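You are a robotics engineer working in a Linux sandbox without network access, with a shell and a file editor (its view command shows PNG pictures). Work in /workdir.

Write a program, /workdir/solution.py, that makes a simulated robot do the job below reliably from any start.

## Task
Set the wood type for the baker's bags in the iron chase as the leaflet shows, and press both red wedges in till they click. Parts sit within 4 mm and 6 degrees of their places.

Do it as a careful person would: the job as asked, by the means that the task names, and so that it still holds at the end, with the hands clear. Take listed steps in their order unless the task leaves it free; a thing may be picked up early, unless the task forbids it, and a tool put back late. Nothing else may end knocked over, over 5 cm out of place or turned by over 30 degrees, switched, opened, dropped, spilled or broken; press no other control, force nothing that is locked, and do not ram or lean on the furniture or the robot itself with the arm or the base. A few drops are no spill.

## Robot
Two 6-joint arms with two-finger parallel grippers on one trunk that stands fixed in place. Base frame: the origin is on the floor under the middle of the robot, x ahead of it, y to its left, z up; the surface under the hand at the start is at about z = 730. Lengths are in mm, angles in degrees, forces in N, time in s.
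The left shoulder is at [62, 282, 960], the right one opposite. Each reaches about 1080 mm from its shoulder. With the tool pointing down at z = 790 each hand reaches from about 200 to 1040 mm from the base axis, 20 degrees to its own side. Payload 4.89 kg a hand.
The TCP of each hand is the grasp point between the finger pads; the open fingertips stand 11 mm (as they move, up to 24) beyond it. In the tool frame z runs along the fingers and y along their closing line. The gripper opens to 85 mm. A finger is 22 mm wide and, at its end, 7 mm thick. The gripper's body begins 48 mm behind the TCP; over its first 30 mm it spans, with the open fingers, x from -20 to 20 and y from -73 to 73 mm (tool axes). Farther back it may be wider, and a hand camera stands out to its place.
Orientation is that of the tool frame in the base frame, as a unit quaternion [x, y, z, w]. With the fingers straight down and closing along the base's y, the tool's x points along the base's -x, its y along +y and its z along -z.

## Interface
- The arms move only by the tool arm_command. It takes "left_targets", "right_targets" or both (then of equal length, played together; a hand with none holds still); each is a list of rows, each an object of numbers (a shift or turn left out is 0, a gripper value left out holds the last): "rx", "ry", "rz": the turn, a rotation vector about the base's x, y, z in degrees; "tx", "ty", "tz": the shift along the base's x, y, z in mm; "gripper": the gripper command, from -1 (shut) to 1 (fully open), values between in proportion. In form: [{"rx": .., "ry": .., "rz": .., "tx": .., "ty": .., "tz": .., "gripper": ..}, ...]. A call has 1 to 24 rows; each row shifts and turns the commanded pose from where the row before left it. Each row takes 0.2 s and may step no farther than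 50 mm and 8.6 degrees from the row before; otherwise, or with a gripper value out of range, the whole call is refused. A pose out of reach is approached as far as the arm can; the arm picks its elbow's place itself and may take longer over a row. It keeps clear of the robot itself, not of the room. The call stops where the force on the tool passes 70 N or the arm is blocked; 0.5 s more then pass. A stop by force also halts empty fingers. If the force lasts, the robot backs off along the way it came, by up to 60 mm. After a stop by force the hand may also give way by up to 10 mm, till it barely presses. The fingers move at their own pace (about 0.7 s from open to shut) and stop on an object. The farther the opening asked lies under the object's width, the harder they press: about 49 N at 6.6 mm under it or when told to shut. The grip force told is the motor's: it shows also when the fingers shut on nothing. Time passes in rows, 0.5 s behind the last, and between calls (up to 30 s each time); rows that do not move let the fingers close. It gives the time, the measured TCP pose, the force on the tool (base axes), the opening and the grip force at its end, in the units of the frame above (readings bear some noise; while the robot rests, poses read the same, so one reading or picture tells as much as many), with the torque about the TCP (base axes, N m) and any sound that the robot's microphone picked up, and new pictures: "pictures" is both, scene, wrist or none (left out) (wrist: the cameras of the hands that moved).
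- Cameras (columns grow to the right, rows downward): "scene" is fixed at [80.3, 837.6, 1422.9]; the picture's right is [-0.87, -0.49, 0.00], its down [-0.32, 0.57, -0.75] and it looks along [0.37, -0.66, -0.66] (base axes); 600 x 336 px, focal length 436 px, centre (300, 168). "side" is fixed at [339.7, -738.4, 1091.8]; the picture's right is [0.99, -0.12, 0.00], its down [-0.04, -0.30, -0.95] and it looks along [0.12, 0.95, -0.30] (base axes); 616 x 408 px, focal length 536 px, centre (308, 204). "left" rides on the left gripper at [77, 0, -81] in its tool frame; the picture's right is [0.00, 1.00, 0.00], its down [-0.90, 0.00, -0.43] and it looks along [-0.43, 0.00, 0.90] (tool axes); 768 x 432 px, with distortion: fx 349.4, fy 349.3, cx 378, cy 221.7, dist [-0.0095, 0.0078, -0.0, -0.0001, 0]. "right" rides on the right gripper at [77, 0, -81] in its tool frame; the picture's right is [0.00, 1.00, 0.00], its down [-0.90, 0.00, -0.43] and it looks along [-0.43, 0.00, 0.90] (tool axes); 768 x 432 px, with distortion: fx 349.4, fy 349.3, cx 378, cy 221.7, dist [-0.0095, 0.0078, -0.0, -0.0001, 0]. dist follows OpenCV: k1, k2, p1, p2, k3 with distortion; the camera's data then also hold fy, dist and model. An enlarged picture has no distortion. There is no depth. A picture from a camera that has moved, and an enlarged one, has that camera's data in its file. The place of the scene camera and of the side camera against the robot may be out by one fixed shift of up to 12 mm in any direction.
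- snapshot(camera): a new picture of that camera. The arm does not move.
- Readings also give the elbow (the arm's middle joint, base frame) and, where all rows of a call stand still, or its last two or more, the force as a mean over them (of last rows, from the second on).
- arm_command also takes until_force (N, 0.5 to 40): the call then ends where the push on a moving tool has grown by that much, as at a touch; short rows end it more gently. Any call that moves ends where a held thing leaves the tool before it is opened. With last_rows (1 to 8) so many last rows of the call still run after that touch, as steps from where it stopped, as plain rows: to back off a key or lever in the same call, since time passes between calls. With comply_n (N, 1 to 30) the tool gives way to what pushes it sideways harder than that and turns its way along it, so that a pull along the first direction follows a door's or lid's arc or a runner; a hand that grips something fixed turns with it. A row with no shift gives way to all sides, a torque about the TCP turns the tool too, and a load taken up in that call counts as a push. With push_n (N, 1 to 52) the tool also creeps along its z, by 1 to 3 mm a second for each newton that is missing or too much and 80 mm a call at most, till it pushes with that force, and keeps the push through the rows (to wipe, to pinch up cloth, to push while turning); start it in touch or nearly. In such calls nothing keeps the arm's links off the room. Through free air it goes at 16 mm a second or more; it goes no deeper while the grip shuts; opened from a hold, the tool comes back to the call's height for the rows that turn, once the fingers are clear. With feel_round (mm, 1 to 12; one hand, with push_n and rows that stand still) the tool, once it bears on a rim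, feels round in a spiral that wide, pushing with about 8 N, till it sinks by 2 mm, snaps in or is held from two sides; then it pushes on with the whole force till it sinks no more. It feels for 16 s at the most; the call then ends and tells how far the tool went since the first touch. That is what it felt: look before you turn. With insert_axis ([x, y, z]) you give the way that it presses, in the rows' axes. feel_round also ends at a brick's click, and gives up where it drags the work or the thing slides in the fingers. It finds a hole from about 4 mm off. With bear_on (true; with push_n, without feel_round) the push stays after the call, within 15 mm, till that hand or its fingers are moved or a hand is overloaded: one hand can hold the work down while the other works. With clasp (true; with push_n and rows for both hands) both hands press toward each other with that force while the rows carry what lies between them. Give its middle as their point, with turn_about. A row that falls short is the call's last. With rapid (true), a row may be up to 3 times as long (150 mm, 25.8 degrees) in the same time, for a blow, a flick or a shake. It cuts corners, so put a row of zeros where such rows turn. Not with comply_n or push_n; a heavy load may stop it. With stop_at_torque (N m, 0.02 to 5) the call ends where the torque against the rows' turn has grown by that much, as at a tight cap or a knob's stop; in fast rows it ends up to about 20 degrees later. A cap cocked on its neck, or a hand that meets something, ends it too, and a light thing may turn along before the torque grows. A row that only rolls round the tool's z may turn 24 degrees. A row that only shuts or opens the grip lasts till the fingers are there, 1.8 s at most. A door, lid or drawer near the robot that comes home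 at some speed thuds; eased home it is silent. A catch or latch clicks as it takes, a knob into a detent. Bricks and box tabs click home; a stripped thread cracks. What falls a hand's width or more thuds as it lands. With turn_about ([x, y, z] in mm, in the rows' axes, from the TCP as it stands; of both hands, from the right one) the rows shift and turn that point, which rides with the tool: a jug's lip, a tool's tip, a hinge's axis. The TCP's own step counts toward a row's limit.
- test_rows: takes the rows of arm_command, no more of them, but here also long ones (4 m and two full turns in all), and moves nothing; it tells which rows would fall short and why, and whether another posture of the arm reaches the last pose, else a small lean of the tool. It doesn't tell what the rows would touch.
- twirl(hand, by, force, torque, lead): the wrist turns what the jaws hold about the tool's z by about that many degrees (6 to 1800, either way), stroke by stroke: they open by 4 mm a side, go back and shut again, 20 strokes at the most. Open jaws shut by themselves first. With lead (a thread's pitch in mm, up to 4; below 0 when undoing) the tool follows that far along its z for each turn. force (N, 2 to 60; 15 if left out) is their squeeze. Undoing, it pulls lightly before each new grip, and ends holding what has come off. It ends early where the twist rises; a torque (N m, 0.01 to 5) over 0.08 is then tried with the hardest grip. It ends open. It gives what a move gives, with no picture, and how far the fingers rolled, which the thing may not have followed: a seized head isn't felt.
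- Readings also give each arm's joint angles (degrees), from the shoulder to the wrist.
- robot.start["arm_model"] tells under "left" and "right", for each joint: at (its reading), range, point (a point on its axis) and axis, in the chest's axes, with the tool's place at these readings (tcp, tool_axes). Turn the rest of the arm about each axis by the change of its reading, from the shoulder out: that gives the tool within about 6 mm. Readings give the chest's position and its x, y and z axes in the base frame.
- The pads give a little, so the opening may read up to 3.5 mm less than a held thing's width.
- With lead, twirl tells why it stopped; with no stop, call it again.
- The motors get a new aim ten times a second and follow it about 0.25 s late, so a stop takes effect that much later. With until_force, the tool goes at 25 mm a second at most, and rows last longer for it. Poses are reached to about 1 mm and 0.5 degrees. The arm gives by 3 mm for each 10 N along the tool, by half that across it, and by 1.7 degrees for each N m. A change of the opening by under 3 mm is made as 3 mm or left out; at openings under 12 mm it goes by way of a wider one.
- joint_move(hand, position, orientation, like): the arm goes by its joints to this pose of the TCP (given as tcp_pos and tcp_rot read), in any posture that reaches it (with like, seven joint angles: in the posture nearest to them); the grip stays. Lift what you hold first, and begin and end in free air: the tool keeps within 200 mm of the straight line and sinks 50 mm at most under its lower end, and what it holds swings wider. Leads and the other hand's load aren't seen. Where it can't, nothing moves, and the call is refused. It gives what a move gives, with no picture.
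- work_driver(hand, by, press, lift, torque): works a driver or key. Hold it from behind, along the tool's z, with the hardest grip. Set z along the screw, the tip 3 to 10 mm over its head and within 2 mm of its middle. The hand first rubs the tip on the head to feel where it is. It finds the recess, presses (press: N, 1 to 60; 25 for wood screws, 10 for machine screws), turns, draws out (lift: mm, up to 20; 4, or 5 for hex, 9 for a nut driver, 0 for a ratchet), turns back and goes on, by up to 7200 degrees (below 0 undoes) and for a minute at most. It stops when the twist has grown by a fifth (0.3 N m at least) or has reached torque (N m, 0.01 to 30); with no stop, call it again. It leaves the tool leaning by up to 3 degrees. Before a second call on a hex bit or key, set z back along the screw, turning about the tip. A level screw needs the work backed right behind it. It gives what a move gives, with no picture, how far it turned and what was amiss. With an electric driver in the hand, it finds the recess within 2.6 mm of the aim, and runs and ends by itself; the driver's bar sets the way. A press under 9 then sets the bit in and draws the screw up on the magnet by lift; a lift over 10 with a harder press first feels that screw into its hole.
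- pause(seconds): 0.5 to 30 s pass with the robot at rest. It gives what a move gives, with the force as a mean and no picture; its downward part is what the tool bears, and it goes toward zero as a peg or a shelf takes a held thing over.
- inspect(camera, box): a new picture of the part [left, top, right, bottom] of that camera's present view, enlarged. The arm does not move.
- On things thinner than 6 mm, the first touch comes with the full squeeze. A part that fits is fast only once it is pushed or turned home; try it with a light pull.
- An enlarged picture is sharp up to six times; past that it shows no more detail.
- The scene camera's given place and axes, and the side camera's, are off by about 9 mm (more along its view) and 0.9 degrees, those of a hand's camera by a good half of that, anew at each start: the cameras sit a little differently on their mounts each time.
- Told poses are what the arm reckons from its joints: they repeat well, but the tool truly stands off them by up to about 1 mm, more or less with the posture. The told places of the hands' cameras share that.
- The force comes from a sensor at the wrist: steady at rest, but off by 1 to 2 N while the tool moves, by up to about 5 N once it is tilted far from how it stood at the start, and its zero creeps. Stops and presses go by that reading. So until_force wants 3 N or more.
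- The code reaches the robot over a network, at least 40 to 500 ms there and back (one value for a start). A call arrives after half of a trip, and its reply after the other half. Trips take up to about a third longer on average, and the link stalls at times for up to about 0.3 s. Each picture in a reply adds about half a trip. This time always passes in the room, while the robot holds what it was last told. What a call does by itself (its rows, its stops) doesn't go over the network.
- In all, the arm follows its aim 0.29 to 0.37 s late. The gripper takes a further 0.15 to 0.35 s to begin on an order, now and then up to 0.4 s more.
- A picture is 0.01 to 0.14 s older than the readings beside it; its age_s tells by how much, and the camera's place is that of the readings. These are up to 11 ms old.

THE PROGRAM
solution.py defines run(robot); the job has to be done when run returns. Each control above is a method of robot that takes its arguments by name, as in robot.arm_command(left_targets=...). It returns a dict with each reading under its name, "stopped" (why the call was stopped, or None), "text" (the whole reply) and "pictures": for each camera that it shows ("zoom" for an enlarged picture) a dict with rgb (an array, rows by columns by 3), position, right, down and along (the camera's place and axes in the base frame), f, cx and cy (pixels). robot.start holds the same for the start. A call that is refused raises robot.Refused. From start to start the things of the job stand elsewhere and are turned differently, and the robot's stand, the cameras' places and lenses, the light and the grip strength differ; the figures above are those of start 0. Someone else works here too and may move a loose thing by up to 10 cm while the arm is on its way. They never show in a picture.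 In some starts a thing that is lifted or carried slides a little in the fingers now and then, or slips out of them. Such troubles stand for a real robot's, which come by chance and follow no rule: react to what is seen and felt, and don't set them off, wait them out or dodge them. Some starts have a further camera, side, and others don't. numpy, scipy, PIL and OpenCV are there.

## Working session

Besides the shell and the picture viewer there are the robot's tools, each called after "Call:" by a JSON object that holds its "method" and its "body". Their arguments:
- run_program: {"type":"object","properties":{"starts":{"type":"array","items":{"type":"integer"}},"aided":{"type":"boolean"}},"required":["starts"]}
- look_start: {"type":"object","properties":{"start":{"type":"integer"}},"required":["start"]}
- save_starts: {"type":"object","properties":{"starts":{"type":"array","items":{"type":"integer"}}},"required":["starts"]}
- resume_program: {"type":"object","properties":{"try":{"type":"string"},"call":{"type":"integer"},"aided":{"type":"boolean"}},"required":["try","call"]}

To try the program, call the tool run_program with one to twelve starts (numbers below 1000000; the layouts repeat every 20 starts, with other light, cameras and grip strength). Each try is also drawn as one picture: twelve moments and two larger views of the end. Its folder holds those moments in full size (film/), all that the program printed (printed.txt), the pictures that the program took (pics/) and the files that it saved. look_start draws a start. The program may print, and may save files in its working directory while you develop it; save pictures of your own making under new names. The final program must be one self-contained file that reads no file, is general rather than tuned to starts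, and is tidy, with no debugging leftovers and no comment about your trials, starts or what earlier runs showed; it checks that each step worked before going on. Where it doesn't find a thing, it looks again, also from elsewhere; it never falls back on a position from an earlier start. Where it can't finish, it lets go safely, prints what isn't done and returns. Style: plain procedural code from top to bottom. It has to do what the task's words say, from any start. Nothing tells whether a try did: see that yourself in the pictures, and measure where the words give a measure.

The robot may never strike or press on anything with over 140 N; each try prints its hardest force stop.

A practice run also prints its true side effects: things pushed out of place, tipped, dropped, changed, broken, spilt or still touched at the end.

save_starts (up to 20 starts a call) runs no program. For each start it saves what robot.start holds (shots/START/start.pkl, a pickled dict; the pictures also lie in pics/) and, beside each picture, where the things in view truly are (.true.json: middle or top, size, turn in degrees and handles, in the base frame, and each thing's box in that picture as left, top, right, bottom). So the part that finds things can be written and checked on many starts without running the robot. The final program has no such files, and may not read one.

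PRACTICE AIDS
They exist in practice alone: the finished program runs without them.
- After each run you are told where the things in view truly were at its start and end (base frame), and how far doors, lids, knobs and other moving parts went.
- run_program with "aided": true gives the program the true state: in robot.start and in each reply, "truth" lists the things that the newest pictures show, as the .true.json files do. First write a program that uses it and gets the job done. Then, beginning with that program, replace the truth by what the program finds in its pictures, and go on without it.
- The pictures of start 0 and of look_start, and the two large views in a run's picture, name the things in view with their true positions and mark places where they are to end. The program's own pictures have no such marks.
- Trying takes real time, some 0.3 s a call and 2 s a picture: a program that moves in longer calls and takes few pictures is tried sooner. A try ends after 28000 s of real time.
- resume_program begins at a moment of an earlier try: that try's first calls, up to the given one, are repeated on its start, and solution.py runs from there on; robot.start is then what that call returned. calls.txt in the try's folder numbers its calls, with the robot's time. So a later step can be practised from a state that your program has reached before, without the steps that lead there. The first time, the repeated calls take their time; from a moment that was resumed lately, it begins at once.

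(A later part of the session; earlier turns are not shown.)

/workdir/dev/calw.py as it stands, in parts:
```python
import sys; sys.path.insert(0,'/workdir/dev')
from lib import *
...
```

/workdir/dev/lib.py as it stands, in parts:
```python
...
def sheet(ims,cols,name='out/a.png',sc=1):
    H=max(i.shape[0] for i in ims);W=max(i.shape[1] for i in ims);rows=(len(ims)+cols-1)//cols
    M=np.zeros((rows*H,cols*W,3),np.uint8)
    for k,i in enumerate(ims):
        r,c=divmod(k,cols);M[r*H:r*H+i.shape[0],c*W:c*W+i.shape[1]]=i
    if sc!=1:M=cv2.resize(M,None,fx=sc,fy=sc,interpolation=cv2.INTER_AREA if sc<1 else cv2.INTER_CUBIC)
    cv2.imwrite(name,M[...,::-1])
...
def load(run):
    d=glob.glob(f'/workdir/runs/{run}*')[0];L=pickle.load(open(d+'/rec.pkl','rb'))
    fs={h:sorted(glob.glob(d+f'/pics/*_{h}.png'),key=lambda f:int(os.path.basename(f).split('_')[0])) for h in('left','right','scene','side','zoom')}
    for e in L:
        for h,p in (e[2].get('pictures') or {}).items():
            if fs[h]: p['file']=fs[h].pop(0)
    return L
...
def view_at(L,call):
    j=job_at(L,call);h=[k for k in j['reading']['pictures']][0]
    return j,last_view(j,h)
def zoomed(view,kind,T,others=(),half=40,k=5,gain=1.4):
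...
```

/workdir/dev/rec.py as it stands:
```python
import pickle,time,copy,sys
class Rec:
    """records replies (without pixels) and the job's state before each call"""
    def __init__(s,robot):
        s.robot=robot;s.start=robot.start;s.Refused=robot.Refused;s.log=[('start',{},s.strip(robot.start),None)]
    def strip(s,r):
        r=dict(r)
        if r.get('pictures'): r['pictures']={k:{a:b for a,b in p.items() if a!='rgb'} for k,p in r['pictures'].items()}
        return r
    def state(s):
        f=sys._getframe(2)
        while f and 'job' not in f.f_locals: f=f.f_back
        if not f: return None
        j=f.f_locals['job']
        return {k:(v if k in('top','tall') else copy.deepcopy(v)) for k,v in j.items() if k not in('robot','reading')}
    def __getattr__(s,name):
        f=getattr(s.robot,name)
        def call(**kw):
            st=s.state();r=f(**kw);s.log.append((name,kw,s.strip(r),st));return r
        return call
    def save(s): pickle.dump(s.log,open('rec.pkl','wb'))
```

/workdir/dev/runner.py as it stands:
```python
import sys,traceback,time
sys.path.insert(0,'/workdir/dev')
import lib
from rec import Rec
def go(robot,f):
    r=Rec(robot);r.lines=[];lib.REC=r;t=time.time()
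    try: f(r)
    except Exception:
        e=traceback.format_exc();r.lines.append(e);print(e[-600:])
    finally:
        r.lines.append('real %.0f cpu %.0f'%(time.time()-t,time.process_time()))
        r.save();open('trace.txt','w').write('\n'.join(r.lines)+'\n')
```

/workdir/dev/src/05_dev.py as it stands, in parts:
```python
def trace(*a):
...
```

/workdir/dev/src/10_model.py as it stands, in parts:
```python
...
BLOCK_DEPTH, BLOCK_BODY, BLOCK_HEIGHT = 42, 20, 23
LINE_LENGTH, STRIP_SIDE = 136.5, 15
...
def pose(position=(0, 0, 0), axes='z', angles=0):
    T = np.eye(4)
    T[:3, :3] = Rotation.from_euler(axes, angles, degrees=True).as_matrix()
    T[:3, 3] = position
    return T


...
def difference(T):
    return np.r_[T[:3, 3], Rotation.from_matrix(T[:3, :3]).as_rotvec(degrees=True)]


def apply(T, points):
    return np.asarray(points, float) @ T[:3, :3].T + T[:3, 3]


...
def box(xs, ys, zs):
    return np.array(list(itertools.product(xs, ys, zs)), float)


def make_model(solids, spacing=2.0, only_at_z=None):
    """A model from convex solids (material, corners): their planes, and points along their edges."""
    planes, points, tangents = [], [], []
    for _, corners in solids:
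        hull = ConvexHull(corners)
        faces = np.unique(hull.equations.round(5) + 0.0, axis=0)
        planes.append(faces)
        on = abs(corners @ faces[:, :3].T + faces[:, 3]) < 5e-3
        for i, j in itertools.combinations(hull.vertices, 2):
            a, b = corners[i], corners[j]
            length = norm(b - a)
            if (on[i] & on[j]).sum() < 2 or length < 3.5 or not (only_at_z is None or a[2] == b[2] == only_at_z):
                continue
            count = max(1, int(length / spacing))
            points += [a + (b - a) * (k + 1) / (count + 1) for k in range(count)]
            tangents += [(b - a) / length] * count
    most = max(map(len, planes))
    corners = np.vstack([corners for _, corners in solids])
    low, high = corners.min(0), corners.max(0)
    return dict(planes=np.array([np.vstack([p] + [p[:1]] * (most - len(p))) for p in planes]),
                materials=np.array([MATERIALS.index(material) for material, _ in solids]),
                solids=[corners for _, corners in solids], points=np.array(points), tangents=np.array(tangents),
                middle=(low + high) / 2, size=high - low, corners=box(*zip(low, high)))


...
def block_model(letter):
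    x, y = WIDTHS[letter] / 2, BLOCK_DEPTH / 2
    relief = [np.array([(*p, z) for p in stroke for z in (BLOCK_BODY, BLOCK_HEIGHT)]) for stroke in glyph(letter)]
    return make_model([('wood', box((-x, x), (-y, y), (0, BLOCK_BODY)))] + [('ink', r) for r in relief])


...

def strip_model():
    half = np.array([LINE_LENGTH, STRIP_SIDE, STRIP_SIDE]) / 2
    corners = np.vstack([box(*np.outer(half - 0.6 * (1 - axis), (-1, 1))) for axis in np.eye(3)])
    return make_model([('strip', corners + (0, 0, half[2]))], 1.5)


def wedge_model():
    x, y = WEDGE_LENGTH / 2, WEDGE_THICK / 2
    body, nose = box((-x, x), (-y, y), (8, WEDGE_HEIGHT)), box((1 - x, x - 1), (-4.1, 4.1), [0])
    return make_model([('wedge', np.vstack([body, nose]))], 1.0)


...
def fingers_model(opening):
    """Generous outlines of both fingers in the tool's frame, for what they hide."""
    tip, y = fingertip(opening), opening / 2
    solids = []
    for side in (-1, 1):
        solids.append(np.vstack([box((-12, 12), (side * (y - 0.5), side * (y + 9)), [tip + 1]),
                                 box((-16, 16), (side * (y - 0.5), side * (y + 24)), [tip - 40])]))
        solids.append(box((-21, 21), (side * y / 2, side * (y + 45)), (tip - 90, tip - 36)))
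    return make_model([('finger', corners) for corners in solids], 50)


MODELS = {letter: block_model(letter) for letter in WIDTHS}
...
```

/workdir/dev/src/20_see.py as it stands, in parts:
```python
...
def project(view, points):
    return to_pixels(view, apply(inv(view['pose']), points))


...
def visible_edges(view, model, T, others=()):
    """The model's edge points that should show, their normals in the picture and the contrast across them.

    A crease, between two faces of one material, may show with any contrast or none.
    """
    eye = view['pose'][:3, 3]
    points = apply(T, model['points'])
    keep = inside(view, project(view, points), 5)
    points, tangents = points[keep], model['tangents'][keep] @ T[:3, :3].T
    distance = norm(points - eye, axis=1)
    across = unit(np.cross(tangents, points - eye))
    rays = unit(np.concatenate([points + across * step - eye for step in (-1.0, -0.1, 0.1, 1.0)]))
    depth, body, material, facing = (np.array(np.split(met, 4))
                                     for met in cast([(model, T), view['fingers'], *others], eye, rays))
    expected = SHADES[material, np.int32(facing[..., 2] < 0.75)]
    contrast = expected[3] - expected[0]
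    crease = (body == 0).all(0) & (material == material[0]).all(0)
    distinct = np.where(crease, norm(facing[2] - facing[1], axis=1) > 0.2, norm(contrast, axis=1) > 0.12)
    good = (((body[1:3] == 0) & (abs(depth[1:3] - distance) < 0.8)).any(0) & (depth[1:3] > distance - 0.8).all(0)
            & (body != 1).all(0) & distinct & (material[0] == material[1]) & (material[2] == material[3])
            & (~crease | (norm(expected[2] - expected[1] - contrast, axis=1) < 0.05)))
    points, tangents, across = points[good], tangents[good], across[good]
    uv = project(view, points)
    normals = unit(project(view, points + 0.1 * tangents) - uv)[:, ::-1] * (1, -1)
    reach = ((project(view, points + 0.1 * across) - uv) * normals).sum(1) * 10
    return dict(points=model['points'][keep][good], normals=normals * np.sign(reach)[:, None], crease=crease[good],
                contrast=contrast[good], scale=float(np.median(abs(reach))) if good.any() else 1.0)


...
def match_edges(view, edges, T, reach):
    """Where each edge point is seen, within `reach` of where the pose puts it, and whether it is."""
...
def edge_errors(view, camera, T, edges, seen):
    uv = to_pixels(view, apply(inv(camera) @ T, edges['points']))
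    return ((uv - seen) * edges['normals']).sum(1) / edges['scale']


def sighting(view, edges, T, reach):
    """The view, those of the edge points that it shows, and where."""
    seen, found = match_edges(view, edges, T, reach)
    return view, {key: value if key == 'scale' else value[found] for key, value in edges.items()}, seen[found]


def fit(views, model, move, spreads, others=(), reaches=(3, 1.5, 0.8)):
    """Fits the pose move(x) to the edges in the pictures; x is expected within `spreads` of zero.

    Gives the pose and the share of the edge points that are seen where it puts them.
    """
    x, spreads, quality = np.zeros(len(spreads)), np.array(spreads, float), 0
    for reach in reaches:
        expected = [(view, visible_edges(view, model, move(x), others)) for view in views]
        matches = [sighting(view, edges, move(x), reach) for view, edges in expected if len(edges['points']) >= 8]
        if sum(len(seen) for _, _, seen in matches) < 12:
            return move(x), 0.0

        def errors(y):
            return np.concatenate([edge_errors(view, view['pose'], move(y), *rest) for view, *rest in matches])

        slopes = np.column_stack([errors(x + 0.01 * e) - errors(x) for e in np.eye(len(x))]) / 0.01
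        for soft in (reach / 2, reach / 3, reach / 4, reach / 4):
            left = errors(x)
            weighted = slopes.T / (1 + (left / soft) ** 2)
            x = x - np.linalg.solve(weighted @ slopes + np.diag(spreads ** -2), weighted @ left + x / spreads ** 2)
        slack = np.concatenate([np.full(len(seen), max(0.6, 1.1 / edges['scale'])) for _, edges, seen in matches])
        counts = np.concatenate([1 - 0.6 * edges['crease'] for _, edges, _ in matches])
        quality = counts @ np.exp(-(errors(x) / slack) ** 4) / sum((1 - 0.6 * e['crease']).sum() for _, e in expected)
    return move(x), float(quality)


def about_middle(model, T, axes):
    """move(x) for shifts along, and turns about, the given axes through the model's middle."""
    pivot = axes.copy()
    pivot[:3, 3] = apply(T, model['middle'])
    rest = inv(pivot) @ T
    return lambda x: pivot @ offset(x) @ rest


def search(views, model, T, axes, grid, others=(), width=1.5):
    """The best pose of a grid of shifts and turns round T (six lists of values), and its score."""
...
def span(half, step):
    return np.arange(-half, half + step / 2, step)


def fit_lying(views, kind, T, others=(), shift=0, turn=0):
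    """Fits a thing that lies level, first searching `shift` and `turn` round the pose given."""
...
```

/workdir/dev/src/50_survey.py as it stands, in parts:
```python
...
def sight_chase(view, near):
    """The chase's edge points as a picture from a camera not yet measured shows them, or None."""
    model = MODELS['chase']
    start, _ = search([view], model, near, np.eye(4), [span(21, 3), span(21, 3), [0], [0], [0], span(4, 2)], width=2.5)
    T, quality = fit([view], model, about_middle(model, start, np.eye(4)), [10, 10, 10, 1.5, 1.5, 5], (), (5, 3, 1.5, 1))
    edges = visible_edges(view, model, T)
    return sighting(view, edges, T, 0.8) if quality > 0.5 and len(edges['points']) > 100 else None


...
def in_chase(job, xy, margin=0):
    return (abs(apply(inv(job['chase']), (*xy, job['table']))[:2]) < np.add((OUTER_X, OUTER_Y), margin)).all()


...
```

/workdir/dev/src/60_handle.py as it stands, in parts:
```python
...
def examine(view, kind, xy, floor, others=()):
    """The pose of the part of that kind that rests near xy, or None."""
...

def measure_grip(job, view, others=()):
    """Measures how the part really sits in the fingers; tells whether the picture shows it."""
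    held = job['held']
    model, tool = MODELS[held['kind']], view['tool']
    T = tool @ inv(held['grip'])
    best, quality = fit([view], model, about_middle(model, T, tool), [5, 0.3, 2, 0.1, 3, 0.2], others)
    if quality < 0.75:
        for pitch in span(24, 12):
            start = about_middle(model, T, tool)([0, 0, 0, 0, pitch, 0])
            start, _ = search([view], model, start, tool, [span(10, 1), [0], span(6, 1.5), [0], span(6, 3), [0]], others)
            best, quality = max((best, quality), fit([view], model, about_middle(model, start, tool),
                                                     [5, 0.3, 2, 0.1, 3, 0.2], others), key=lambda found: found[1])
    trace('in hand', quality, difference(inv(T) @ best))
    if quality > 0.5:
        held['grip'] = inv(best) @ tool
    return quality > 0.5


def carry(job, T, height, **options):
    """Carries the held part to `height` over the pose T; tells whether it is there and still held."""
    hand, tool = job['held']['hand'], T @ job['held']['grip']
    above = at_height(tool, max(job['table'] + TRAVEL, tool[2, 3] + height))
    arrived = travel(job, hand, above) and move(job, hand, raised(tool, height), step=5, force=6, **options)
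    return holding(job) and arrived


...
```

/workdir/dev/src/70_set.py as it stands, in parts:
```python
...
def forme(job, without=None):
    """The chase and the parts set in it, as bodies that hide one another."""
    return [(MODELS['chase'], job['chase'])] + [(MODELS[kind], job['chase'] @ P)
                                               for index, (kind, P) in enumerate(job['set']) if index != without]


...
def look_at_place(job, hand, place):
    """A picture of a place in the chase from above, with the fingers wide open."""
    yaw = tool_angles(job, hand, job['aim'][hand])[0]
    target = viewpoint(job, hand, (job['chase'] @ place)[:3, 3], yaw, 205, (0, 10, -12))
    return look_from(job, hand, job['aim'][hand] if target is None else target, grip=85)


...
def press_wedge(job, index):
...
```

```bash
cd /workdir; cat > dev/calb.py <<'E'
import sys; sys.path.insert(0,'/workdir/dev')
from lib import *
import lib,re
lib.trace=lambda *a:None
data={}
for run in ('009','010'):
    L=load(run);txt=open(glob.glob(f'/workdir/runs/{run}*/trace.txt')[0]).read()
    for m in re.finditer(r'\[(\d+)\] (examine|take|confirm|in hand) ?(\w*)',txt):
        c=int(m[1]);j,v=view_at(L,c);kind=m[3] if m[2]!='in hand' else j['held']['kind']
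        if kind=='wedge': continue
        o=();sp=(5,5,.4,.15,.15,5)
        if m[2]=='examine':
            xy=min(j['things'],key=lambda t:norm(t['xy']-v['tool'][:2,3]))['xy'];T=examine(v,kind,xy,j['table']);last=T
            if T is None: T=last=fit_lying([v],kind,pose((504.2,312.2,730.1),'z',-30.9))[0]
        elif m[2]=='take': T=fit_lying([v],kind,last,(),4,6)[0]
        elif m[2]=='confirm':
            if c+1>=len(L): continue
            P=L[c+1][3]['set'][-1][1];j['chase']=L[c+1][3]['chase'];o=forme(j);T=fit_lying([v],kind,j['chase']@P,o)[0]
        else:
            o=forme(j);T=v['tool']@inv(j['held']['grip']);T=fit_lying([v],kind,T,o)[0];sp=(5,5,.5,.3,.3,5)
        e=visible_edges(v,MODELS[kind],T,o);data.setdefault(kind,[]).append((sighting(v,e,T,1.0),T,np.array(sp),m[2]))
for kind,D in data.items():
    def deform(P,p):
        P=P.copy()
        if kind=='strip':
            P[:,0]+=np.sign(P[:,0])*p[0]*(abs(P[:,0])>67.5);P[:,1]+=np.sign(P[:,1])*np.where(abs(P[:,1])>7.3,p[1],p[2])*(abs(P[:,1])>6.8);P[:,2]+=np.where(P[:,2]>14.8,p[3],np.where(P[:,2]>14,p[4],0))
            return P
        w=WIDTHS[kind]/2;ink=(abs(P[:,0])<w-.5)&(abs(P[:,1])<20.5)&(P[:,2]>19.9);b=~ink
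        P[b,0]*=1+p[0]/w;P[b,1]*=1+p[1]/21;P[b,2]*=1+p[2]/20
        P[ink,0]=P[ink,0]*(1+p[3]/(w-2.25))+p[4];P[ink,1]=P[ink,1]*(1+p[5]/18)+p[6];P[ink,2]+=p[2]+(P[ink,2]-20)/3*p[7]
        return P
    n=5 if kind=='strip' else 8
    def res(z):
        r=[z[:n]*.3]
        for ((v,e,seen),T,sp,_),x in zip(D,z[n:].reshape(-1,6)):
            r+=[edge_errors(v,v['pose'],about_middle(MODELS[kind],T,np.eye(4))(x),dict(e,points=deform(e['points'],z[:n])),seen),np.repeat(x/sp,30)*.15]
        return np.concatenate(r)
    z=least_squares(res,np.zeros(n+6*len(D)),loss='cauchy',f_scale=.25).x
    print(kind,len(D),z[:n],round(np.median(abs(res(z*0))),2),round(np.median(abs(res(z))),2))
print('w d body | sx dx sy dy relief;  strip: len, half width, top half width, top, shoulder')
E
python3 dev/calb.py
```

```text
F 10 [ 0.14  0.15 -0.95  0.11 -0.03  0.23 -0.    0.22] 0.0 0.02
R 12 [ 0.17  0.19 -1.17  0.21  0.04  0.28 -0.03  0.25] 0.0 0.02
E 12 [ 0.2   0.2  -1.23  0.18 -0.01  0.25 -0.03  0.26] 0.0 0.02
S 8 [ 0.17  0.2  -0.84  0.15 -0.04  0.26 -0.03  0.31] 0.0 0.02
H 8 [ 0.32  0.23 -0.87  0.17 -0.03  0.25 -0.05  0.15] 0.0 0.02
strip 13 [-0.45 -0.38 -0.01  1.    1.74] 0.0 0.02
B 7 [ 0.3   0.15 -1.01  0.14 -0.17  0.26  0.    0.21] 0.01 0.02
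A 4 [ 0.3   0.24 -1.02  0.19 -0.06  0.29 -0.02  0.28] 0.0 0.02
D 4 [ 0.28  0.2  -1.6   0.2   0.    0.31 -0.    0.2 ] 0.0 0.02
w d body | sx dx sy dy relief;  strip: len, half width, top half width, top, shoulder
```

```bash
cd /workdir; python3 - <<'E'
import json,glob,collections
S=collections.defaultdict(collections.Counter)
for f in glob.glob('shots/*/pics/000_scene.true.json'):
    for t in json.load(open(f))['things']:
        S[t['name']][str({k:v for k,v in t.items() if k not in('name','centre','yaw','box')})[:150]]+=1
for k,v in S.items(): print(k,v.most_common(2))
print(json.load(open('shots/0/pics/000_scene.true.json'))['things'][:2])
E
cat > /tmp/b.py <<'E'
import sys; sys.path.insert(0,'/workdir/dev')
from lib import *
L=load('010');ims=[]
def raw(v,P,half=25,k=10,gain=1.3):
    o=np.int32(project(v,np.array(P,float)))-half
    return o,cv2.warpAffine(np.uint8(np.clip(v['rgb']*gain,0,255)),np.float32([[k,0,-o[0]*k+(k-1)/2],[0,k,-o[1]*k+(k-1)/2]]),(2*half*k,2*half*k),flags=cv2.INTER_CUBIC)
def wire(v,T,C,P,half=25,k=10):
    o,im=raw(v,apply(T,P),half,k)
    for q in project(v,apply(T,C)): cv2.circle(im,tuple((((q-o)*k+(k-1)/2)*16).astype(int)),40,(0,255,255),-1,cv2.LINE_AA,4)
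    return im
C=box((-68.25,68.25),(-7.5,7.5),(0,15))
for c in (250,258):
    j,v=view_at(L,c);T,q=fit_lying([v],'strip',pose((504.2,312.2,730.1),'z',-30.9))
    ims+=[wire(v,T,C,(62,0,8)),wire(v,T,C,(-62,0,8))]
j,v=view_at(L,234);print([c for c in range(232,240) if L[c][2].get('pictures')])
j,v=view_at(L,232);T=examine(v,'D',(550,597),j['table']);C=box((-14,14),(-21,21),(0,20));ims.append(wire(v,T,C,(0,0,12),62,4))
j,v=view_at(L,234);T=fit_lying([v],'D',T,(),4,6)[0];ims.append(wire(v,T,C,(0,0,12),62,4))
sheet(ims,3)
E
python3 /tmp/b.py
```

```text
iron chase [("{'size': [179.0, 166.0, 25.0], 'tilt': 0, 'foot_top_z': [730.0, 755.0]}", 20)]
letter f block [("{'size': [25.0, 42.0, 23.0], 'tilt': 0, 'foot_top_z': [730.0, 753.0]}", 20)]
letter r block [("{'size': [28.0, 42.0, 23.0], 'tilt': 0, 'foot_top_z': [730.0, 753.0]}", 40)]
letter e block [("{'size': [25.0, 42.0, 23.0], 'tilt': 0, 'foot_top_z': [730.0, 753.0]}", 40)]
letter s block [("{'size': [27.0, 42.0, 23.0], 'tilt': 0, 'foot_top_z': [730.0, 753.0]}", 20)]
letter h block [("{'size': [30.0, 42.0, 23.0], 'tilt': 0, 'foot_top_z': [730.0, 753.0]}", 20)]
spacer strip [("{'size': [136.0, 15.0, 15.0], 'tilt': 0, 'foot_top_z': [730.0, 745.0]}", 40)]
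letter b block [("{'size': [26.0, 42.0, 23.0], 'tilt': 0, 'foot_top_z': [730.0, 753.0]}", 20)]
letter a block [("{'size': [28.0, 42.0, 23.0], 'tilt': 0, 'foot_top_z': [730.0, 753.0]}", 20)]
letter d block [("{'size': [28.0, 42.0, 23.0], 'tilt': 0, 'foot_top_z': [730.0, 753.0]}", 20)]
locking wedge [("{'size': [30.0, 14.0, 22.0], 'tilt': 90, 'foot_top_z': [730.0, 744.0]}", 40)]
letter n block [("{'size': [30.0, 42.0, 23.0], 'tilt': 0, 'foot_top_z': [730.0, 753.0]}", 9)]
letter p block [("{'size': [26.0, 42.0, 23.0], 'tilt': 0, 'foot_top_z': [730.0, 753.0]}", 10)]
leaflet [("{'size': [420.0, 193.0, 265.0], 'tilt': 0, 'foot_top_z': [730.0, 995.0]}", 1)]
[{'name': 'iron chase', 'centre': [554.0, 118.0, 742.0], 'size': [179.0, 166.0, 25.0], 'yaw': -80.0, 'tilt': 0, 'foot_top_z': [730.0, 755.0], 'box': [228, 124, 316, 185]}, {'name': 'letter f block', 'centre': [616.0, 384.0, 742.0], 'size': [25.0, 42.0, 23.0], 'yaw': -174.0, 'tilt': 0, 'foot_top_z': [730.0, 753.0], 'box': [172, 200, 194, 222]}]
[232, 234]
examine D read D 0.95 0.99 [ 550.79  597.3   730.11    0.      0.   -127.78]
```

View /workdir/out/a.png

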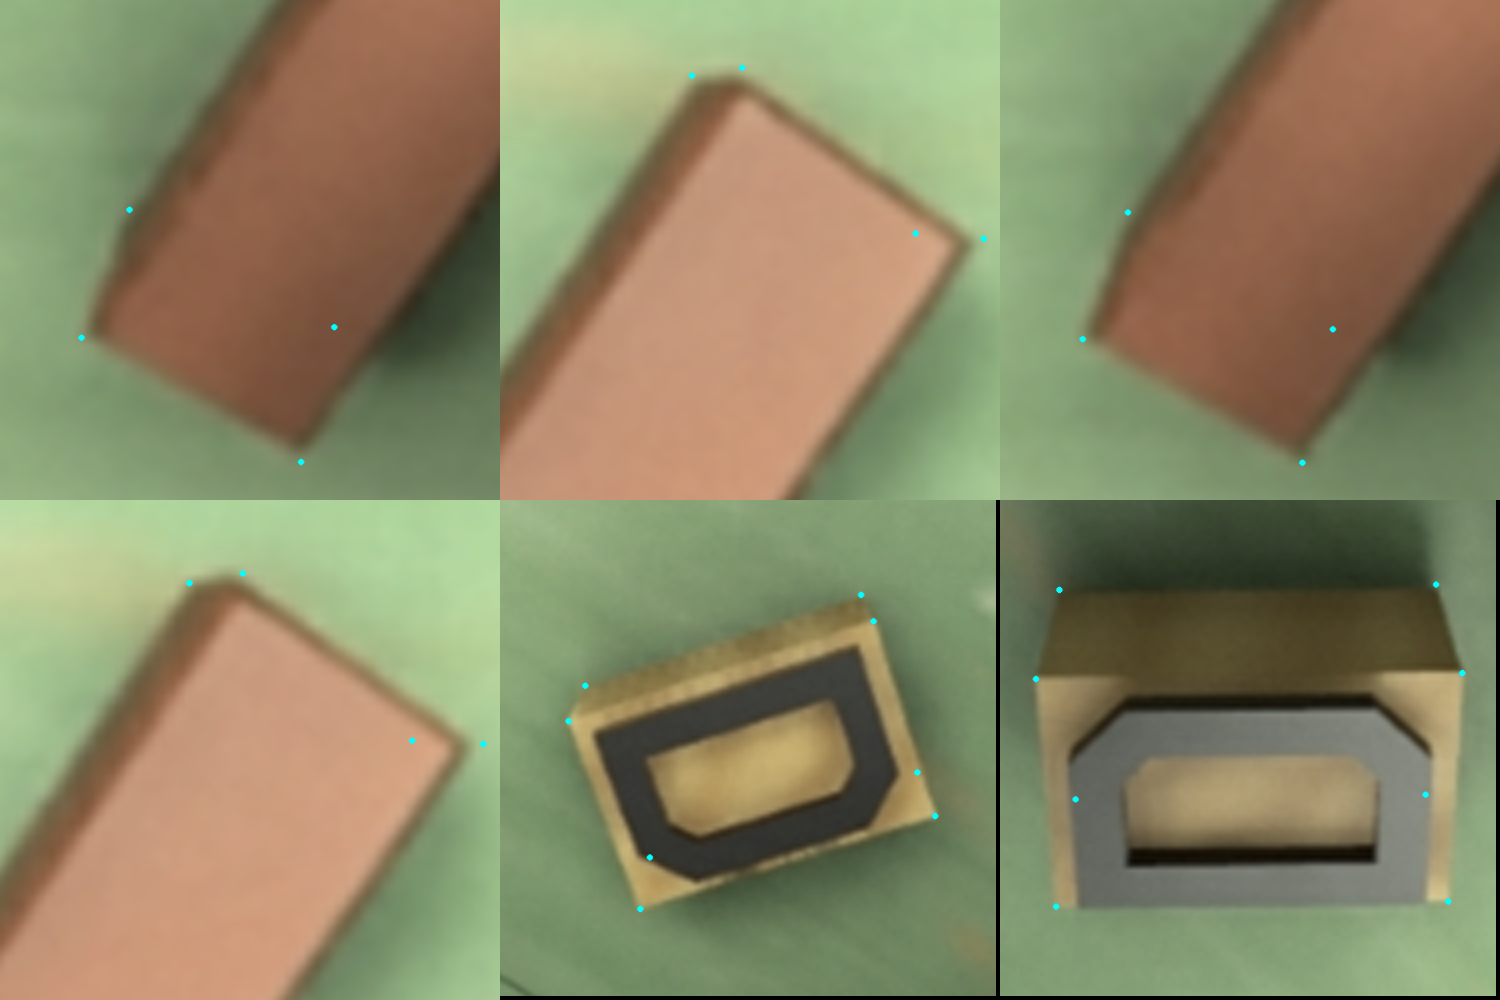

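```bash
cd /workdir; python3 - <<'E'
p='dev/src/10_model.py';s=open(p).read()
a=s.index('def strip_model');b=s.index('def wedge_model')
s=s[:a]+'''def strip_model():
    """The strip's edges are bevelled; this box runs through the middles of the bevels."""
    x, y = LINE_LENGTH / 2 - 0.25, STRIP_SIDE / 2 - 0.25
    return make_model([('strip', box((-x, x), (-y, y), (0.4, STRIP_SIDE - 0.3)))], 1.5)


'''+s[b:]
s=s.replace('''    return make_model([('wood', box((-x, x), (-y, y), (0, BLOCK_BODY)))] + [('ink', r) for r in relief])''','''    body = np.vstack([box((-x, x), (-y, y), (1, BLOCK_BODY)), box((1 - x, x - 1), (1 - y, y - 1), [0])])
    return make_model([('wood', body)] + [('ink', stroke) for stroke in relief])''')
open(p,'w').write(s)
p='dev/src/60_handle.py';s=open(p).read()
a=s.index('def measure_grip');b=s.index('def carry(')
s=s[:a]+'''def measure_grip(job, view, others=()):
    """Measures how the part really sits in the fingers; tells whether the picture shows it."""
    held = job['held']
    model, tool = MODELS[held['kind']], view['tool']
    T = tool @ inv(held['grip'])
    firm, free = [5, 0.3, 0.1, 0.1, 0.05, 0.2], [5, 0.3, 2, 0.1, 3, 0.2]
    best, quality = fit([view], model, about_middle(model, T, tool), firm, others)
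    trace('firm', quality, difference(inv(tool) @ best @ inv(T) @ tool))
    for pitch in (0, -12, 12, -24, 24) if quality < 0.85 else ():
        start = about_middle(model, T, tool)([0, 0, 0, 0, pitch, 0])
        start, _ = search([view], model, start, tool, [span(12, 1), [0], span(6, 1.5), [0], span(6, 3), [0]], others)
        slid, slid_quality = fit([view], model, about_middle(model, start, tool), free, others)
        if slid_quality - 0.08 > quality:
            best, quality = slid, slid_quality - 0.08
    trace('in hand', quality, difference(inv(T) @ best))
    if quality > 0.5:
        held['grip'] = inv(best) @ tool
    return quality > 0.5


'''+s[b:]
open(p,'w').write(s)
E
cat > /tmp/c.py <<'E'
import sys; sys.path.insert(0,'/workdir/dev')
from lib import *
import lib
T0=lib.trace;lib.trace=lambda *a:None
for run in ('009','010'):
  L=load(run)
  for c in range(30,len(L)):
    if not L[c][2].get('pictures') or not L[c][3]['held']: continue
    j,v=view_at(L,c);o=forme(j) if in_chase(j,v['tool'][:2,3]) else ();h=j['held'];T=v['tool']@inv(h['grip']);m=MODELS[h['kind']];out=[]
    for sp in ([5, 0.3, 0.1, 0.1, 0.05, 0.2], [5, 0.3, 2, 0.1, 3, 0.2]):
        b,q=fit([v],m,about_middle(m,T,v['tool']),sp,o);d=inv(v['tool'])@b@inv(T)@v['tool'];mid=apply(inv(v['tool'])@T,m['middle'])
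        out+=[q,np.r_[(apply(d,mid)-mid)[[0,2]],difference(d)[4]]]
    T0(c,h['kind'],*out)
lib.trace=T0
for c,xy in ((132,(323,-142)),(250,(504,312)),(258,(504,312))):
    j,v=view_at(L,c);T=examine(v,'strip',xy,j['table'])
E
python3 /tmp/c.py | cut -c1-150
```

```text
39 F 0.96 [-0.33 -0.    0.  ] 0.96 [-0.14 -0.24  0.12]
57 R 0.94 [-0.61 -0.   -0.  ] 0.95 [-0.35 -0.47 -0.59]
77 E 0.76 [ 2.23  0.01 -0.  ] 0.94 [ 0.78  1.86 -0.9 ]
97 S 0.93 [ 1.17 -0.01 -0.  ] 0.95 [ 1.46 -0.48 -0.17]
117 H 0.97 [-0.12 -0.01 -0.  ] 0.98 [ 0.32 -0.72 -0.23]
137 strip 0.67 [ 0.09 -0.    0.  ] 0.78 [ 0.34 -0.92  2.34]
157 B 0.95 [ 0.9  0.  -0. ] 0.95 [ 0.79  0.09 -0.22]
44 F 0.98 [-0.22 -0.   -0.  ] 0.98 [-0.01 -0.33 -0.14]
62 R 0.96 [ 1.29  0.   -0.  ] 0.96 [ 1.13  0.18 -0.18]
82 E 0.93 [-0.03  0.   -0.  ] 0.94 [-0.02 -0.13 -0.66]
102 S 0.93 [-0.04 -0.01 -0.  ] 0.95 [ 0.5  -0.98 -0.64]
122 H 0.99 [ 0.82 -0.01 -0.  ] 0.99 [ 1.02 -0.39 -0.26]
142 strip 0.69 [-0.2 -0.   0. ] 0.77 [ 0.21 -0.03  1.51]
163 B 0.94 [ 0.56 -0.01 -0.  ] 0.95 [ 1.01 -0.75 -0.58]
182 R 0.94 [ 0.59  0.   -0.  ] 0.95 [ 0.42  0.09 -0.63]
200 E 0.86 [ 2.25  0.01 -0.  ] 0.95 [ 1.38  0.97 -0.91]
222 A 0.96 [ 0.52 -0.01 -0.  ] 0.97 [ 0.93 -0.67 -0.41]
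240 D 0.78 [ 2.31  0.01 -0.  ] 0.92 [ 0.81  1.77 -0.91]
267 strip 0.52 [-0.42  0.   -0.  ] 0.56 [-0.17 -0.29  0.47]
284 wedge 0.92 [-0.14  0.    0.  ] 0.92 [-0.27  0.26  0.72]
328 wedge 0.84 [ 0.01  0.   -0.  ] 0.99 [-1.02  1.22 -3.12]
344 wedge 0.88 [-0.07  0.   -0.  ] 0.92 [-0.73  0.7   2.33]
365 wedge 0.91 [0.82 0.   0.  ] 0.91 [ 0.52  0.43 -0.07]
384 wedge 0.89 [ 0.79  0.01 -0.  ] 0.75 [0.22 0.32 2.66]
examine strip [(0.92, 1), (0.92, 1), (0.22, 1), (0.07, 1), (0.07, 1), (0.22, 1), (0.0, 1), (0.0, 1)] [ 322.38 -142.13  729.22    0.      0.     90.48]
examine strip [(0.6, 1), (0.6, 1), (0.08, 1), (0.08, 1), (0.35, 1), (0.35, 1), (0.02, 1), (0.02, 1)] [504.24 312.45 729.7   -0.     0.   149.3 ]
examine strip [(0.75, 1), (0.75, 1), (0.08, 1), (0.08, 1), (0.38, 1), (0.38, 1), (0.0, 1), (0.02, 1)] [504.57 312.53 729.7   -0.    -0.   -30.83]
```

```bash
cd /workdir; cat > /tmp/b.py <<'E'
import sys; sys.path.insert(0,'/workdir/dev')
from lib import *
L=load('010');ims=[]
def ov(v,T,o=()):
    e=visible_edges(v,MODELS['strip'],T,o);seen,f=match_edges(v,e,T,.8);err=edge_errors(v,v['pose'],T,e,seen)
    P=e['points']
    for y in (-1,1):
        for z in (0,1):
            m=(np.sign(P[:,1])==y)&((P[:,2]>7)==z)&(abs(P[:,0])<67.9)
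            if m.any():
                out=np.sign(((project(v,apply(T,P[m]+(0,y,0)))-project(v,apply(T,P[m])))*e['normals'][m]).sum(1))
                print('  y',y,'top' if z else 'bot',m.sum(),'crease',e['crease'][m].mean(),'found',round(f[m].mean(),2),'outward',(-err[m]*out)[f[m]][::8])
    return zoomed(v,'strip',T,o,half=190,k=1)
j,v=view_at(L,250);T,q=fit_lying([v],'strip',pose((504.2,312.2,730.1),'z',-30.9));print(q);ims.append(ov(v,T))
j,v=view_at(L,132);T,q=fit_lying([v],'strip',pose((322.3,-142,730.1),'z',90.4));print(q);ims.append(ov(v,T))
for c in (142,267):
    j,v=view_at(L,c);h=j['held'];T=v['tool']@inv(h['grip']);T,q=fit([v],MODELS['strip'],about_middle(MODELS['strip'],T,v['tool']),[5, 0.3, 0.1, 0.1, 0.05, 0.2],forme(j));print(q);ims.append(ov(v,T,forme(j)))
sheet(ims,4)
E
python3 /tmp/b.py
```

```text
0.5901475093505261
  y -1 bot 33 crease 0.0 found 1.0 outward [-0.05 -0.03  0.05  0.06  0.06]
  y -1 top 87 crease 1.0 found 1.0 outward [-0.71 -0.64 -0.58 -0.54 -0.48 -0.3  -0.37 -0.21 -0.34 -0.38 -0.28]
  y 1 top 90 crease 0.0 found 1.0 outward [ 0.54 -0.54 -0.65 -0.62 -0.72 -0.71 -0.73 -0.68 -0.78 -0.67 -0.65 -0.08]
0.9794527089851898
  y -1 top 90 crease 0.0 found 1.0 outward [-0.15  0.02  0.13 -0.05  0.07  0.11  0.12  0.05  0.04  0.19  0.11  0.02]
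  y 1 bot 90 crease 0.0 found 1.0 outward [0.27 0.2  0.15 0.22 0.14 0.08 0.08 0.06 0.04 0.1  0.02 0.09]
  y 1 top 89 crease 1.0 found 1.0 outward [-0.48  0.06 -0.33 -0.07 -0.24  0.03 -0.18 -0.1  -0.07  0.06  0.36 -0.37]
0.6866391201807073
  y -1 top 32 crease 0.0 found 1.0 outward [-0.24 -0.14 -0.01  0.03]
  y 1 top 21 crease 0.0 found 0.43 outward [0.52 0.19]
0.5198629499530951
  y -1 top 33 crease 0.0 found 1.0 outward [-0.22 -0.17 -0.07  0.4   0.45]
  y 1 top 34 crease 0.0 found 0.24 outward [-0.12]
```

View /workdir/out/a.png

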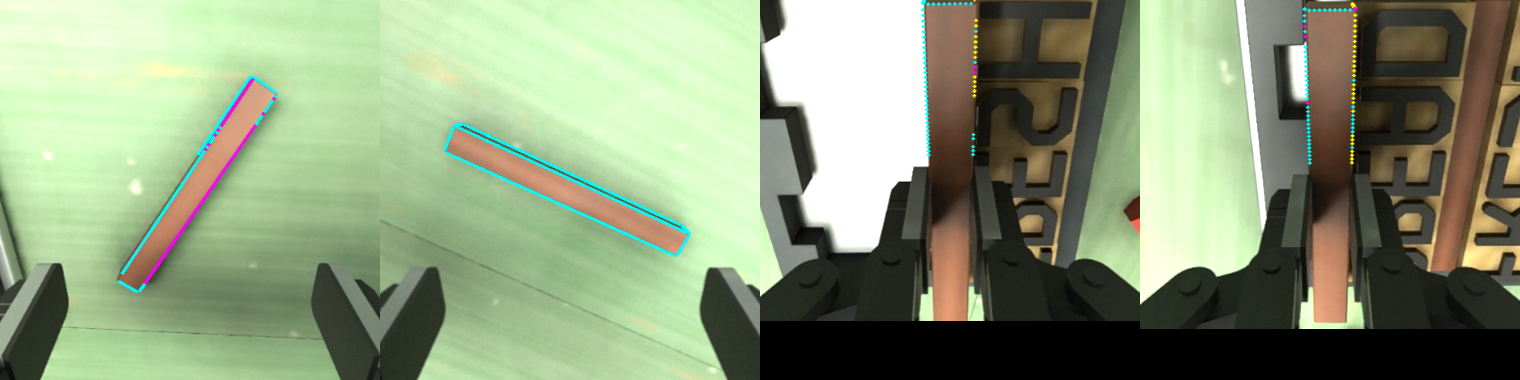

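```bash
cd /workdir; python3 - <<'E'
p='dev/src/10_model.py';s=open(p).read()
a=s.index('def strip_model');b=s.index('def wedge_model')
s=s[:a]+'''def strip_model():
    """The strip's edges are bevelled, so they show less sharply; this outline runs through the bevels."""
    x, y = LINE_LENGTH / 2, STRIP_SIDE / 2
    top, foot = box((0.45 - x, x - 0.45), (0.4 - y, y - 0.4), [STRIP_SIDE - 0.2]), box((-x, x), (-y, y), [0.5])
    return dict(make_model([('strip', np.vstack([top, foot]))], 1.5), slack=1.0)


'''+s[b:]
s=s.replace("middle=(low + high) / 2, size=high - low, corners=box(*zip(low, high)))","middle=(low + high) / 2, size=high - low, corners=box(*zip(low, high)), slack=0.6)")
s=s.replace("(side * y / 2, side * (y + 45))","(side * min(y, max(y / 2, 7)), side * (y + 45))")
open(p,'w').write(s)
p='dev/src/20_see.py';s=open(p).read()
s=s.replace("slack = np.concatenate([np.full(len(seen), max(0.6, 1.1 / edges['scale'])) for _, edges, seen in matches])","slack = np.concatenate([np.full(len(seen), max(model['slack'], 1.1 / e['scale'])) for _, e, seen in matches])")
s=s.replace("""    A crease, between two faces of one material, may show with any contrast or none.""","""    A crease, or an edge between two warm colours, is unsure: it may show with any contrast or none.""")
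s=s.replace("""    crease = (body == 0).all(0) & (material == material[0]).all(0)
""","""    crease = (body == 0).all(0) & (material == material[0]).all(0)
    unsure = crease | (expected[..., 1] > 0.1).all(0)
""")
s=s.replace("crease=crease[good]","unsure=unsure[good]").replace("['crease']","['unsure']")
open(p,'w').write(s)
p='dev/src/60_handle.py';s=open(p).read()
a=s.index('    firm, free = [5');b=s.index("    trace('in hand'")
s=s[:a]+'''    best, quality = fit([view], model, about_middle(model, T, tool), [5, 0.3, 1, 0.1, 0.5, 0.2], others)
    for pitch in (0, -12, 12, -24, 24) if quality < 0.8 else ():
        start = about_middle(model, T, tool)([0, 0, 0, 0, pitch, 0])
        start, _ = search([view], model, start, tool, [span(12, 1), [0], span(6, 1.5), [0], span(6, 3), [0]], others)
        slid, slid_quality = fit([view], model, about_middle(model, start, tool), [5, 0.3, 2, 0.1, 3, 0.2], others)
        if slid_quality - 0.1 > quality:
            best, quality = slid, slid_quality - 0.1
'''+s[b:]
s=s.replace("trace('in hand', quality, difference(inv(T) @ best))","trace('in hand', quality, np.r_[apply(inv(tool) @ best, model['middle']) - apply(inv(tool) @ T, model['middle']), difference(inv(tool) @ best @ inv(T) @ tool)[3:]])")
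open(p,'w').write(s)
E
cat > /tmp/c.py <<'E'
import sys; sys.path.insert(0,'/workdir/dev')
from lib import *
for run in ('009','010'):
  L=load(run)
  for c in range(30,len(L)):
    if not L[c][2].get('pictures') or not L[c][3]['held']: continue
    j,v=view_at(L,c);o=forme(j) if in_chase(j,v['tool'][:2,3]) else ();print(c,j['held']['kind'],end=' ');measure_grip(j,v,o)
for c,xy in ((132,(323,-142)),(250,(504,312)),(258,(504,312))):
    j,v=view_at(L,c);T=examine(v,'strip',xy,j['table'])
j,v=view_at(L,275);print(fit_lying([v],'strip',j['chase']@pose((0,-44.5,0)),forme(j))[1])
E
python3 /tmp/c.py | cut -c1-150
```

```text
39 F in hand 0.95 [-0.22 -0.05 -0.15  0.    0.03 -0.02]
57 R in hand 0.94 [-0.45 -0.02 -0.23  0.   -0.07 -0.03]
77 E in hand 0.88 [ 1.56 -0.08  0.93 -0.   -0.12 -0.  ]
97 S in hand 0.94 [ 1.36 -0.01 -0.29  0.   -0.02 -0.02]
117 H in hand 0.98 [ 0.22 -0.05 -0.53 -0.   -0.07 -0.  ]
137 strip in hand 0.93 [-0.15 -0.04 -0.39 -0.    0.11 -0.1 ]
157 B in hand 0.96 [ 0.84 -0.01  0.06  0.01 -0.03 -0.05]
44 F in hand 0.98 [-0.09 -0.04 -0.2  -0.01 -0.03  0.03]
62 R in hand 0.96 [ 1.18  0.04  0.14 -0.   -0.04  0.01]
82 E in hand 0.93 [-0.04 -0.13 -0.   -0.   -0.11  0.01]
102 S in hand 0.95 [ 0.24  0.03 -0.46 -0.   -0.1   0.02]
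122 H in hand 0.99 [ 0.98 -0.11 -0.28 -0.01 -0.07  0.04]
142 strip in hand 0.96 [-0.02 -0.   -0.11 -0.    0.06  0.12]
163 B in hand 0.96 [ 0.89  0.   -0.5  -0.   -0.14  0.02]
182 R in hand 0.95 [ 0.47  0.02  0.13 -0.   -0.12  0.01]
200 E in hand 0.90 [ 1.76  0.02  0.6  -0.   -0.12  0.02]
222 A in hand 0.98 [ 0.82  0.06 -0.44 -0.01 -0.1   0.03]
240 D in hand 0.88 [ 1.63 -0.04  0.89 -0.   -0.1   0.01]
267 strip in hand 0.94 [-0.06 -0.02 -0.08  0.    0.13  0.14]
284 wedge in hand 0.92 [-0.3   0.    0.23 -0.    0.08  0.01]
328 wedge in hand 0.84 [-0.12  0.    0.19 -0.   -0.04  0.  ]
344 wedge in hand 0.87 [-0.2  -0.06  0.17 -0.   -0.03  0.02]
365 wedge in hand 0.91 [ 0.71 -0.    0.15 -0.    0.04  0.01]
384 wedge in hand 0.90 [ 0.51 -0.03  0.43 -0.   -0.11  0.02]
examine strip [(0.95, 1), (0.95, 1), (0.1, 1), (0.1, 1), (0.31, 1), (0.31, 1), (0.03, 1), (0.03, 1)] [ 322.46 -142.35  729.11    0.     -0.     90.42]
examine strip [(0.94, 1), (0.94, 1), (0.11, 1), (0.11, 1), (0.71, 1), (0.71, 1), (0.02, 1), (0.02, 1)] [504.14 312.58 729.6   -0.     0.   149.01]
examine strip [(0.93, 1), (0.93, 1), (0.1, 1), (0.1, 1), (0.13, 1), (0.13, 1), (0.02, 1), (0.02, 1)] [504.54 312.85 729.6   -0.     0.   149.07]
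0.3976234647664189
```

```bash
cd /workdir; python3 - <<'E'
p='dev/src/20_see.py';s=open(p).read()
s=s.replace("def fit(views, model, move, spreads, others=(), reaches=(3, 1.5, 0.8)):","def fit(views, model, move, spreads, others=(), reaches=(3, 1.6)):")
s=s.replace("    for reach in reaches:\n","    for reach in (*reaches, 1.4 * model['slack']):\n")
open(p,'w').write(s)
p='dev/src/50_survey.py';s=open(p).read()
s=s.replace("(5, 3, 1.5, 1))","(5, 3, 1.6))")
open(p,'w').write(s)
p='dev/src/60_handle.py';s=open(p).read()
s=s.replace("[5, 0.3, 1, 0.1, 0.5, 0.2], others)","[5, 0.3, 3, 0.1, 0.7, 0.2], others, (3, 1.6, 1.2))")
open(p,'w').write(s)
E
cat > /tmp/b.py <<'E'
import sys; sys.path.insert(0,'/workdir/dev')
from lib import *
L=load('010');ims=[]
j,v=view_at(L,275);j['chase']=L[276][3]['chase']
T,q=fit_lying([v],'strip',j['chase']@pose((0,-44.5,0)),forme(j));print(q,difference(inv(j['chase'])@T));ims.append(zoomed(v,'strip',T,forme(j),half=130,k=4)[:,330:730])
for c in (77,):
    LL=load('009');j,v=view_at(LL,c);measure_grip(j,v,forme(j))
sheet(ims,4)
E
python3 /tmp/b.py
```

```text
0.42313658033140245 [ -0.33 -44.83  -0.01  -0.     0.    -0.47]
in hand 0.93 [ 0.63 -0.04  2.22 -0.   -0.27 -0.  ]
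```

View /workdir/out/a.png

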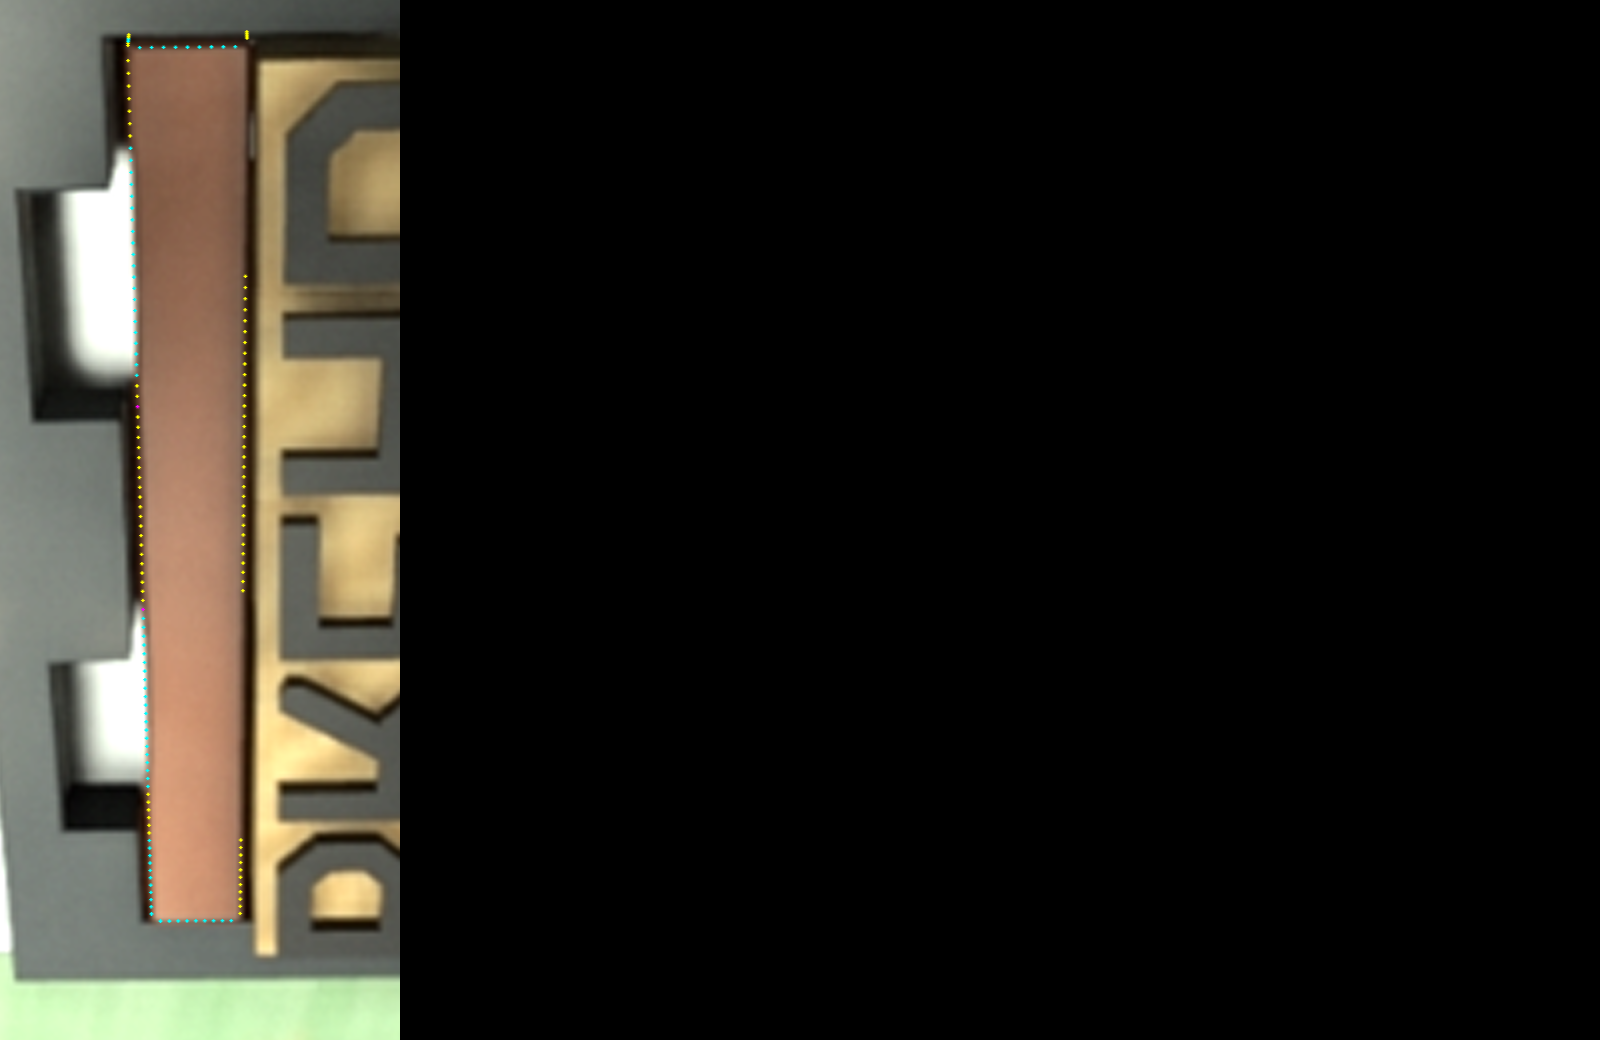

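```bash
cd /workdir; python3 - <<'E'
p='dev/src/20_see.py';s=open(p).read()
s=s.replace("unsure = crease | (expected[..., 1] > 0.1).all(0)","unsure = crease | (expected[..., 1] > 0.1).all(0) | ((material == MATERIALS.index('plate')) & (body > 1)).any(0)")
s=s.replace("""    A crease, or an edge between two warm colours, is unsure: it may show with any contrast or none.""","""    An edge is unsure, and may show with any contrast, at a crease, between warm colours or on the shiny plate.""")
open(p,'w').write(s)
E
python3 /tmp/b.py
cat >> dev/lib.py <<'E'
def resumed(robot,run,call):
    j=dict(load(run)[call+1][3]);j['robot']=robot;j['reading']=robot.start
    robot.start=dict(robot.start,arm_model=load(run)[0][2]['arm_model']);return j
E
cat > solution.py <<'E'
import sys; sys.path.insert(0,'/workdir/dev')
from runner import go
from lib import *
def main(robot):
    job=resumed(robot,'010',350)
    press_wedge(job,12)
    look_at_place(job,'right',ORDER[12][1])
def run(robot): go(robot,main)
E
```

```text
0.8888181539066261 [ -0.33 -44.84  -0.01   0.     0.    -0.42]
in hand 0.92 [ 0.63 -0.04  2.22 -0.   -0.27 -0.  ]
```

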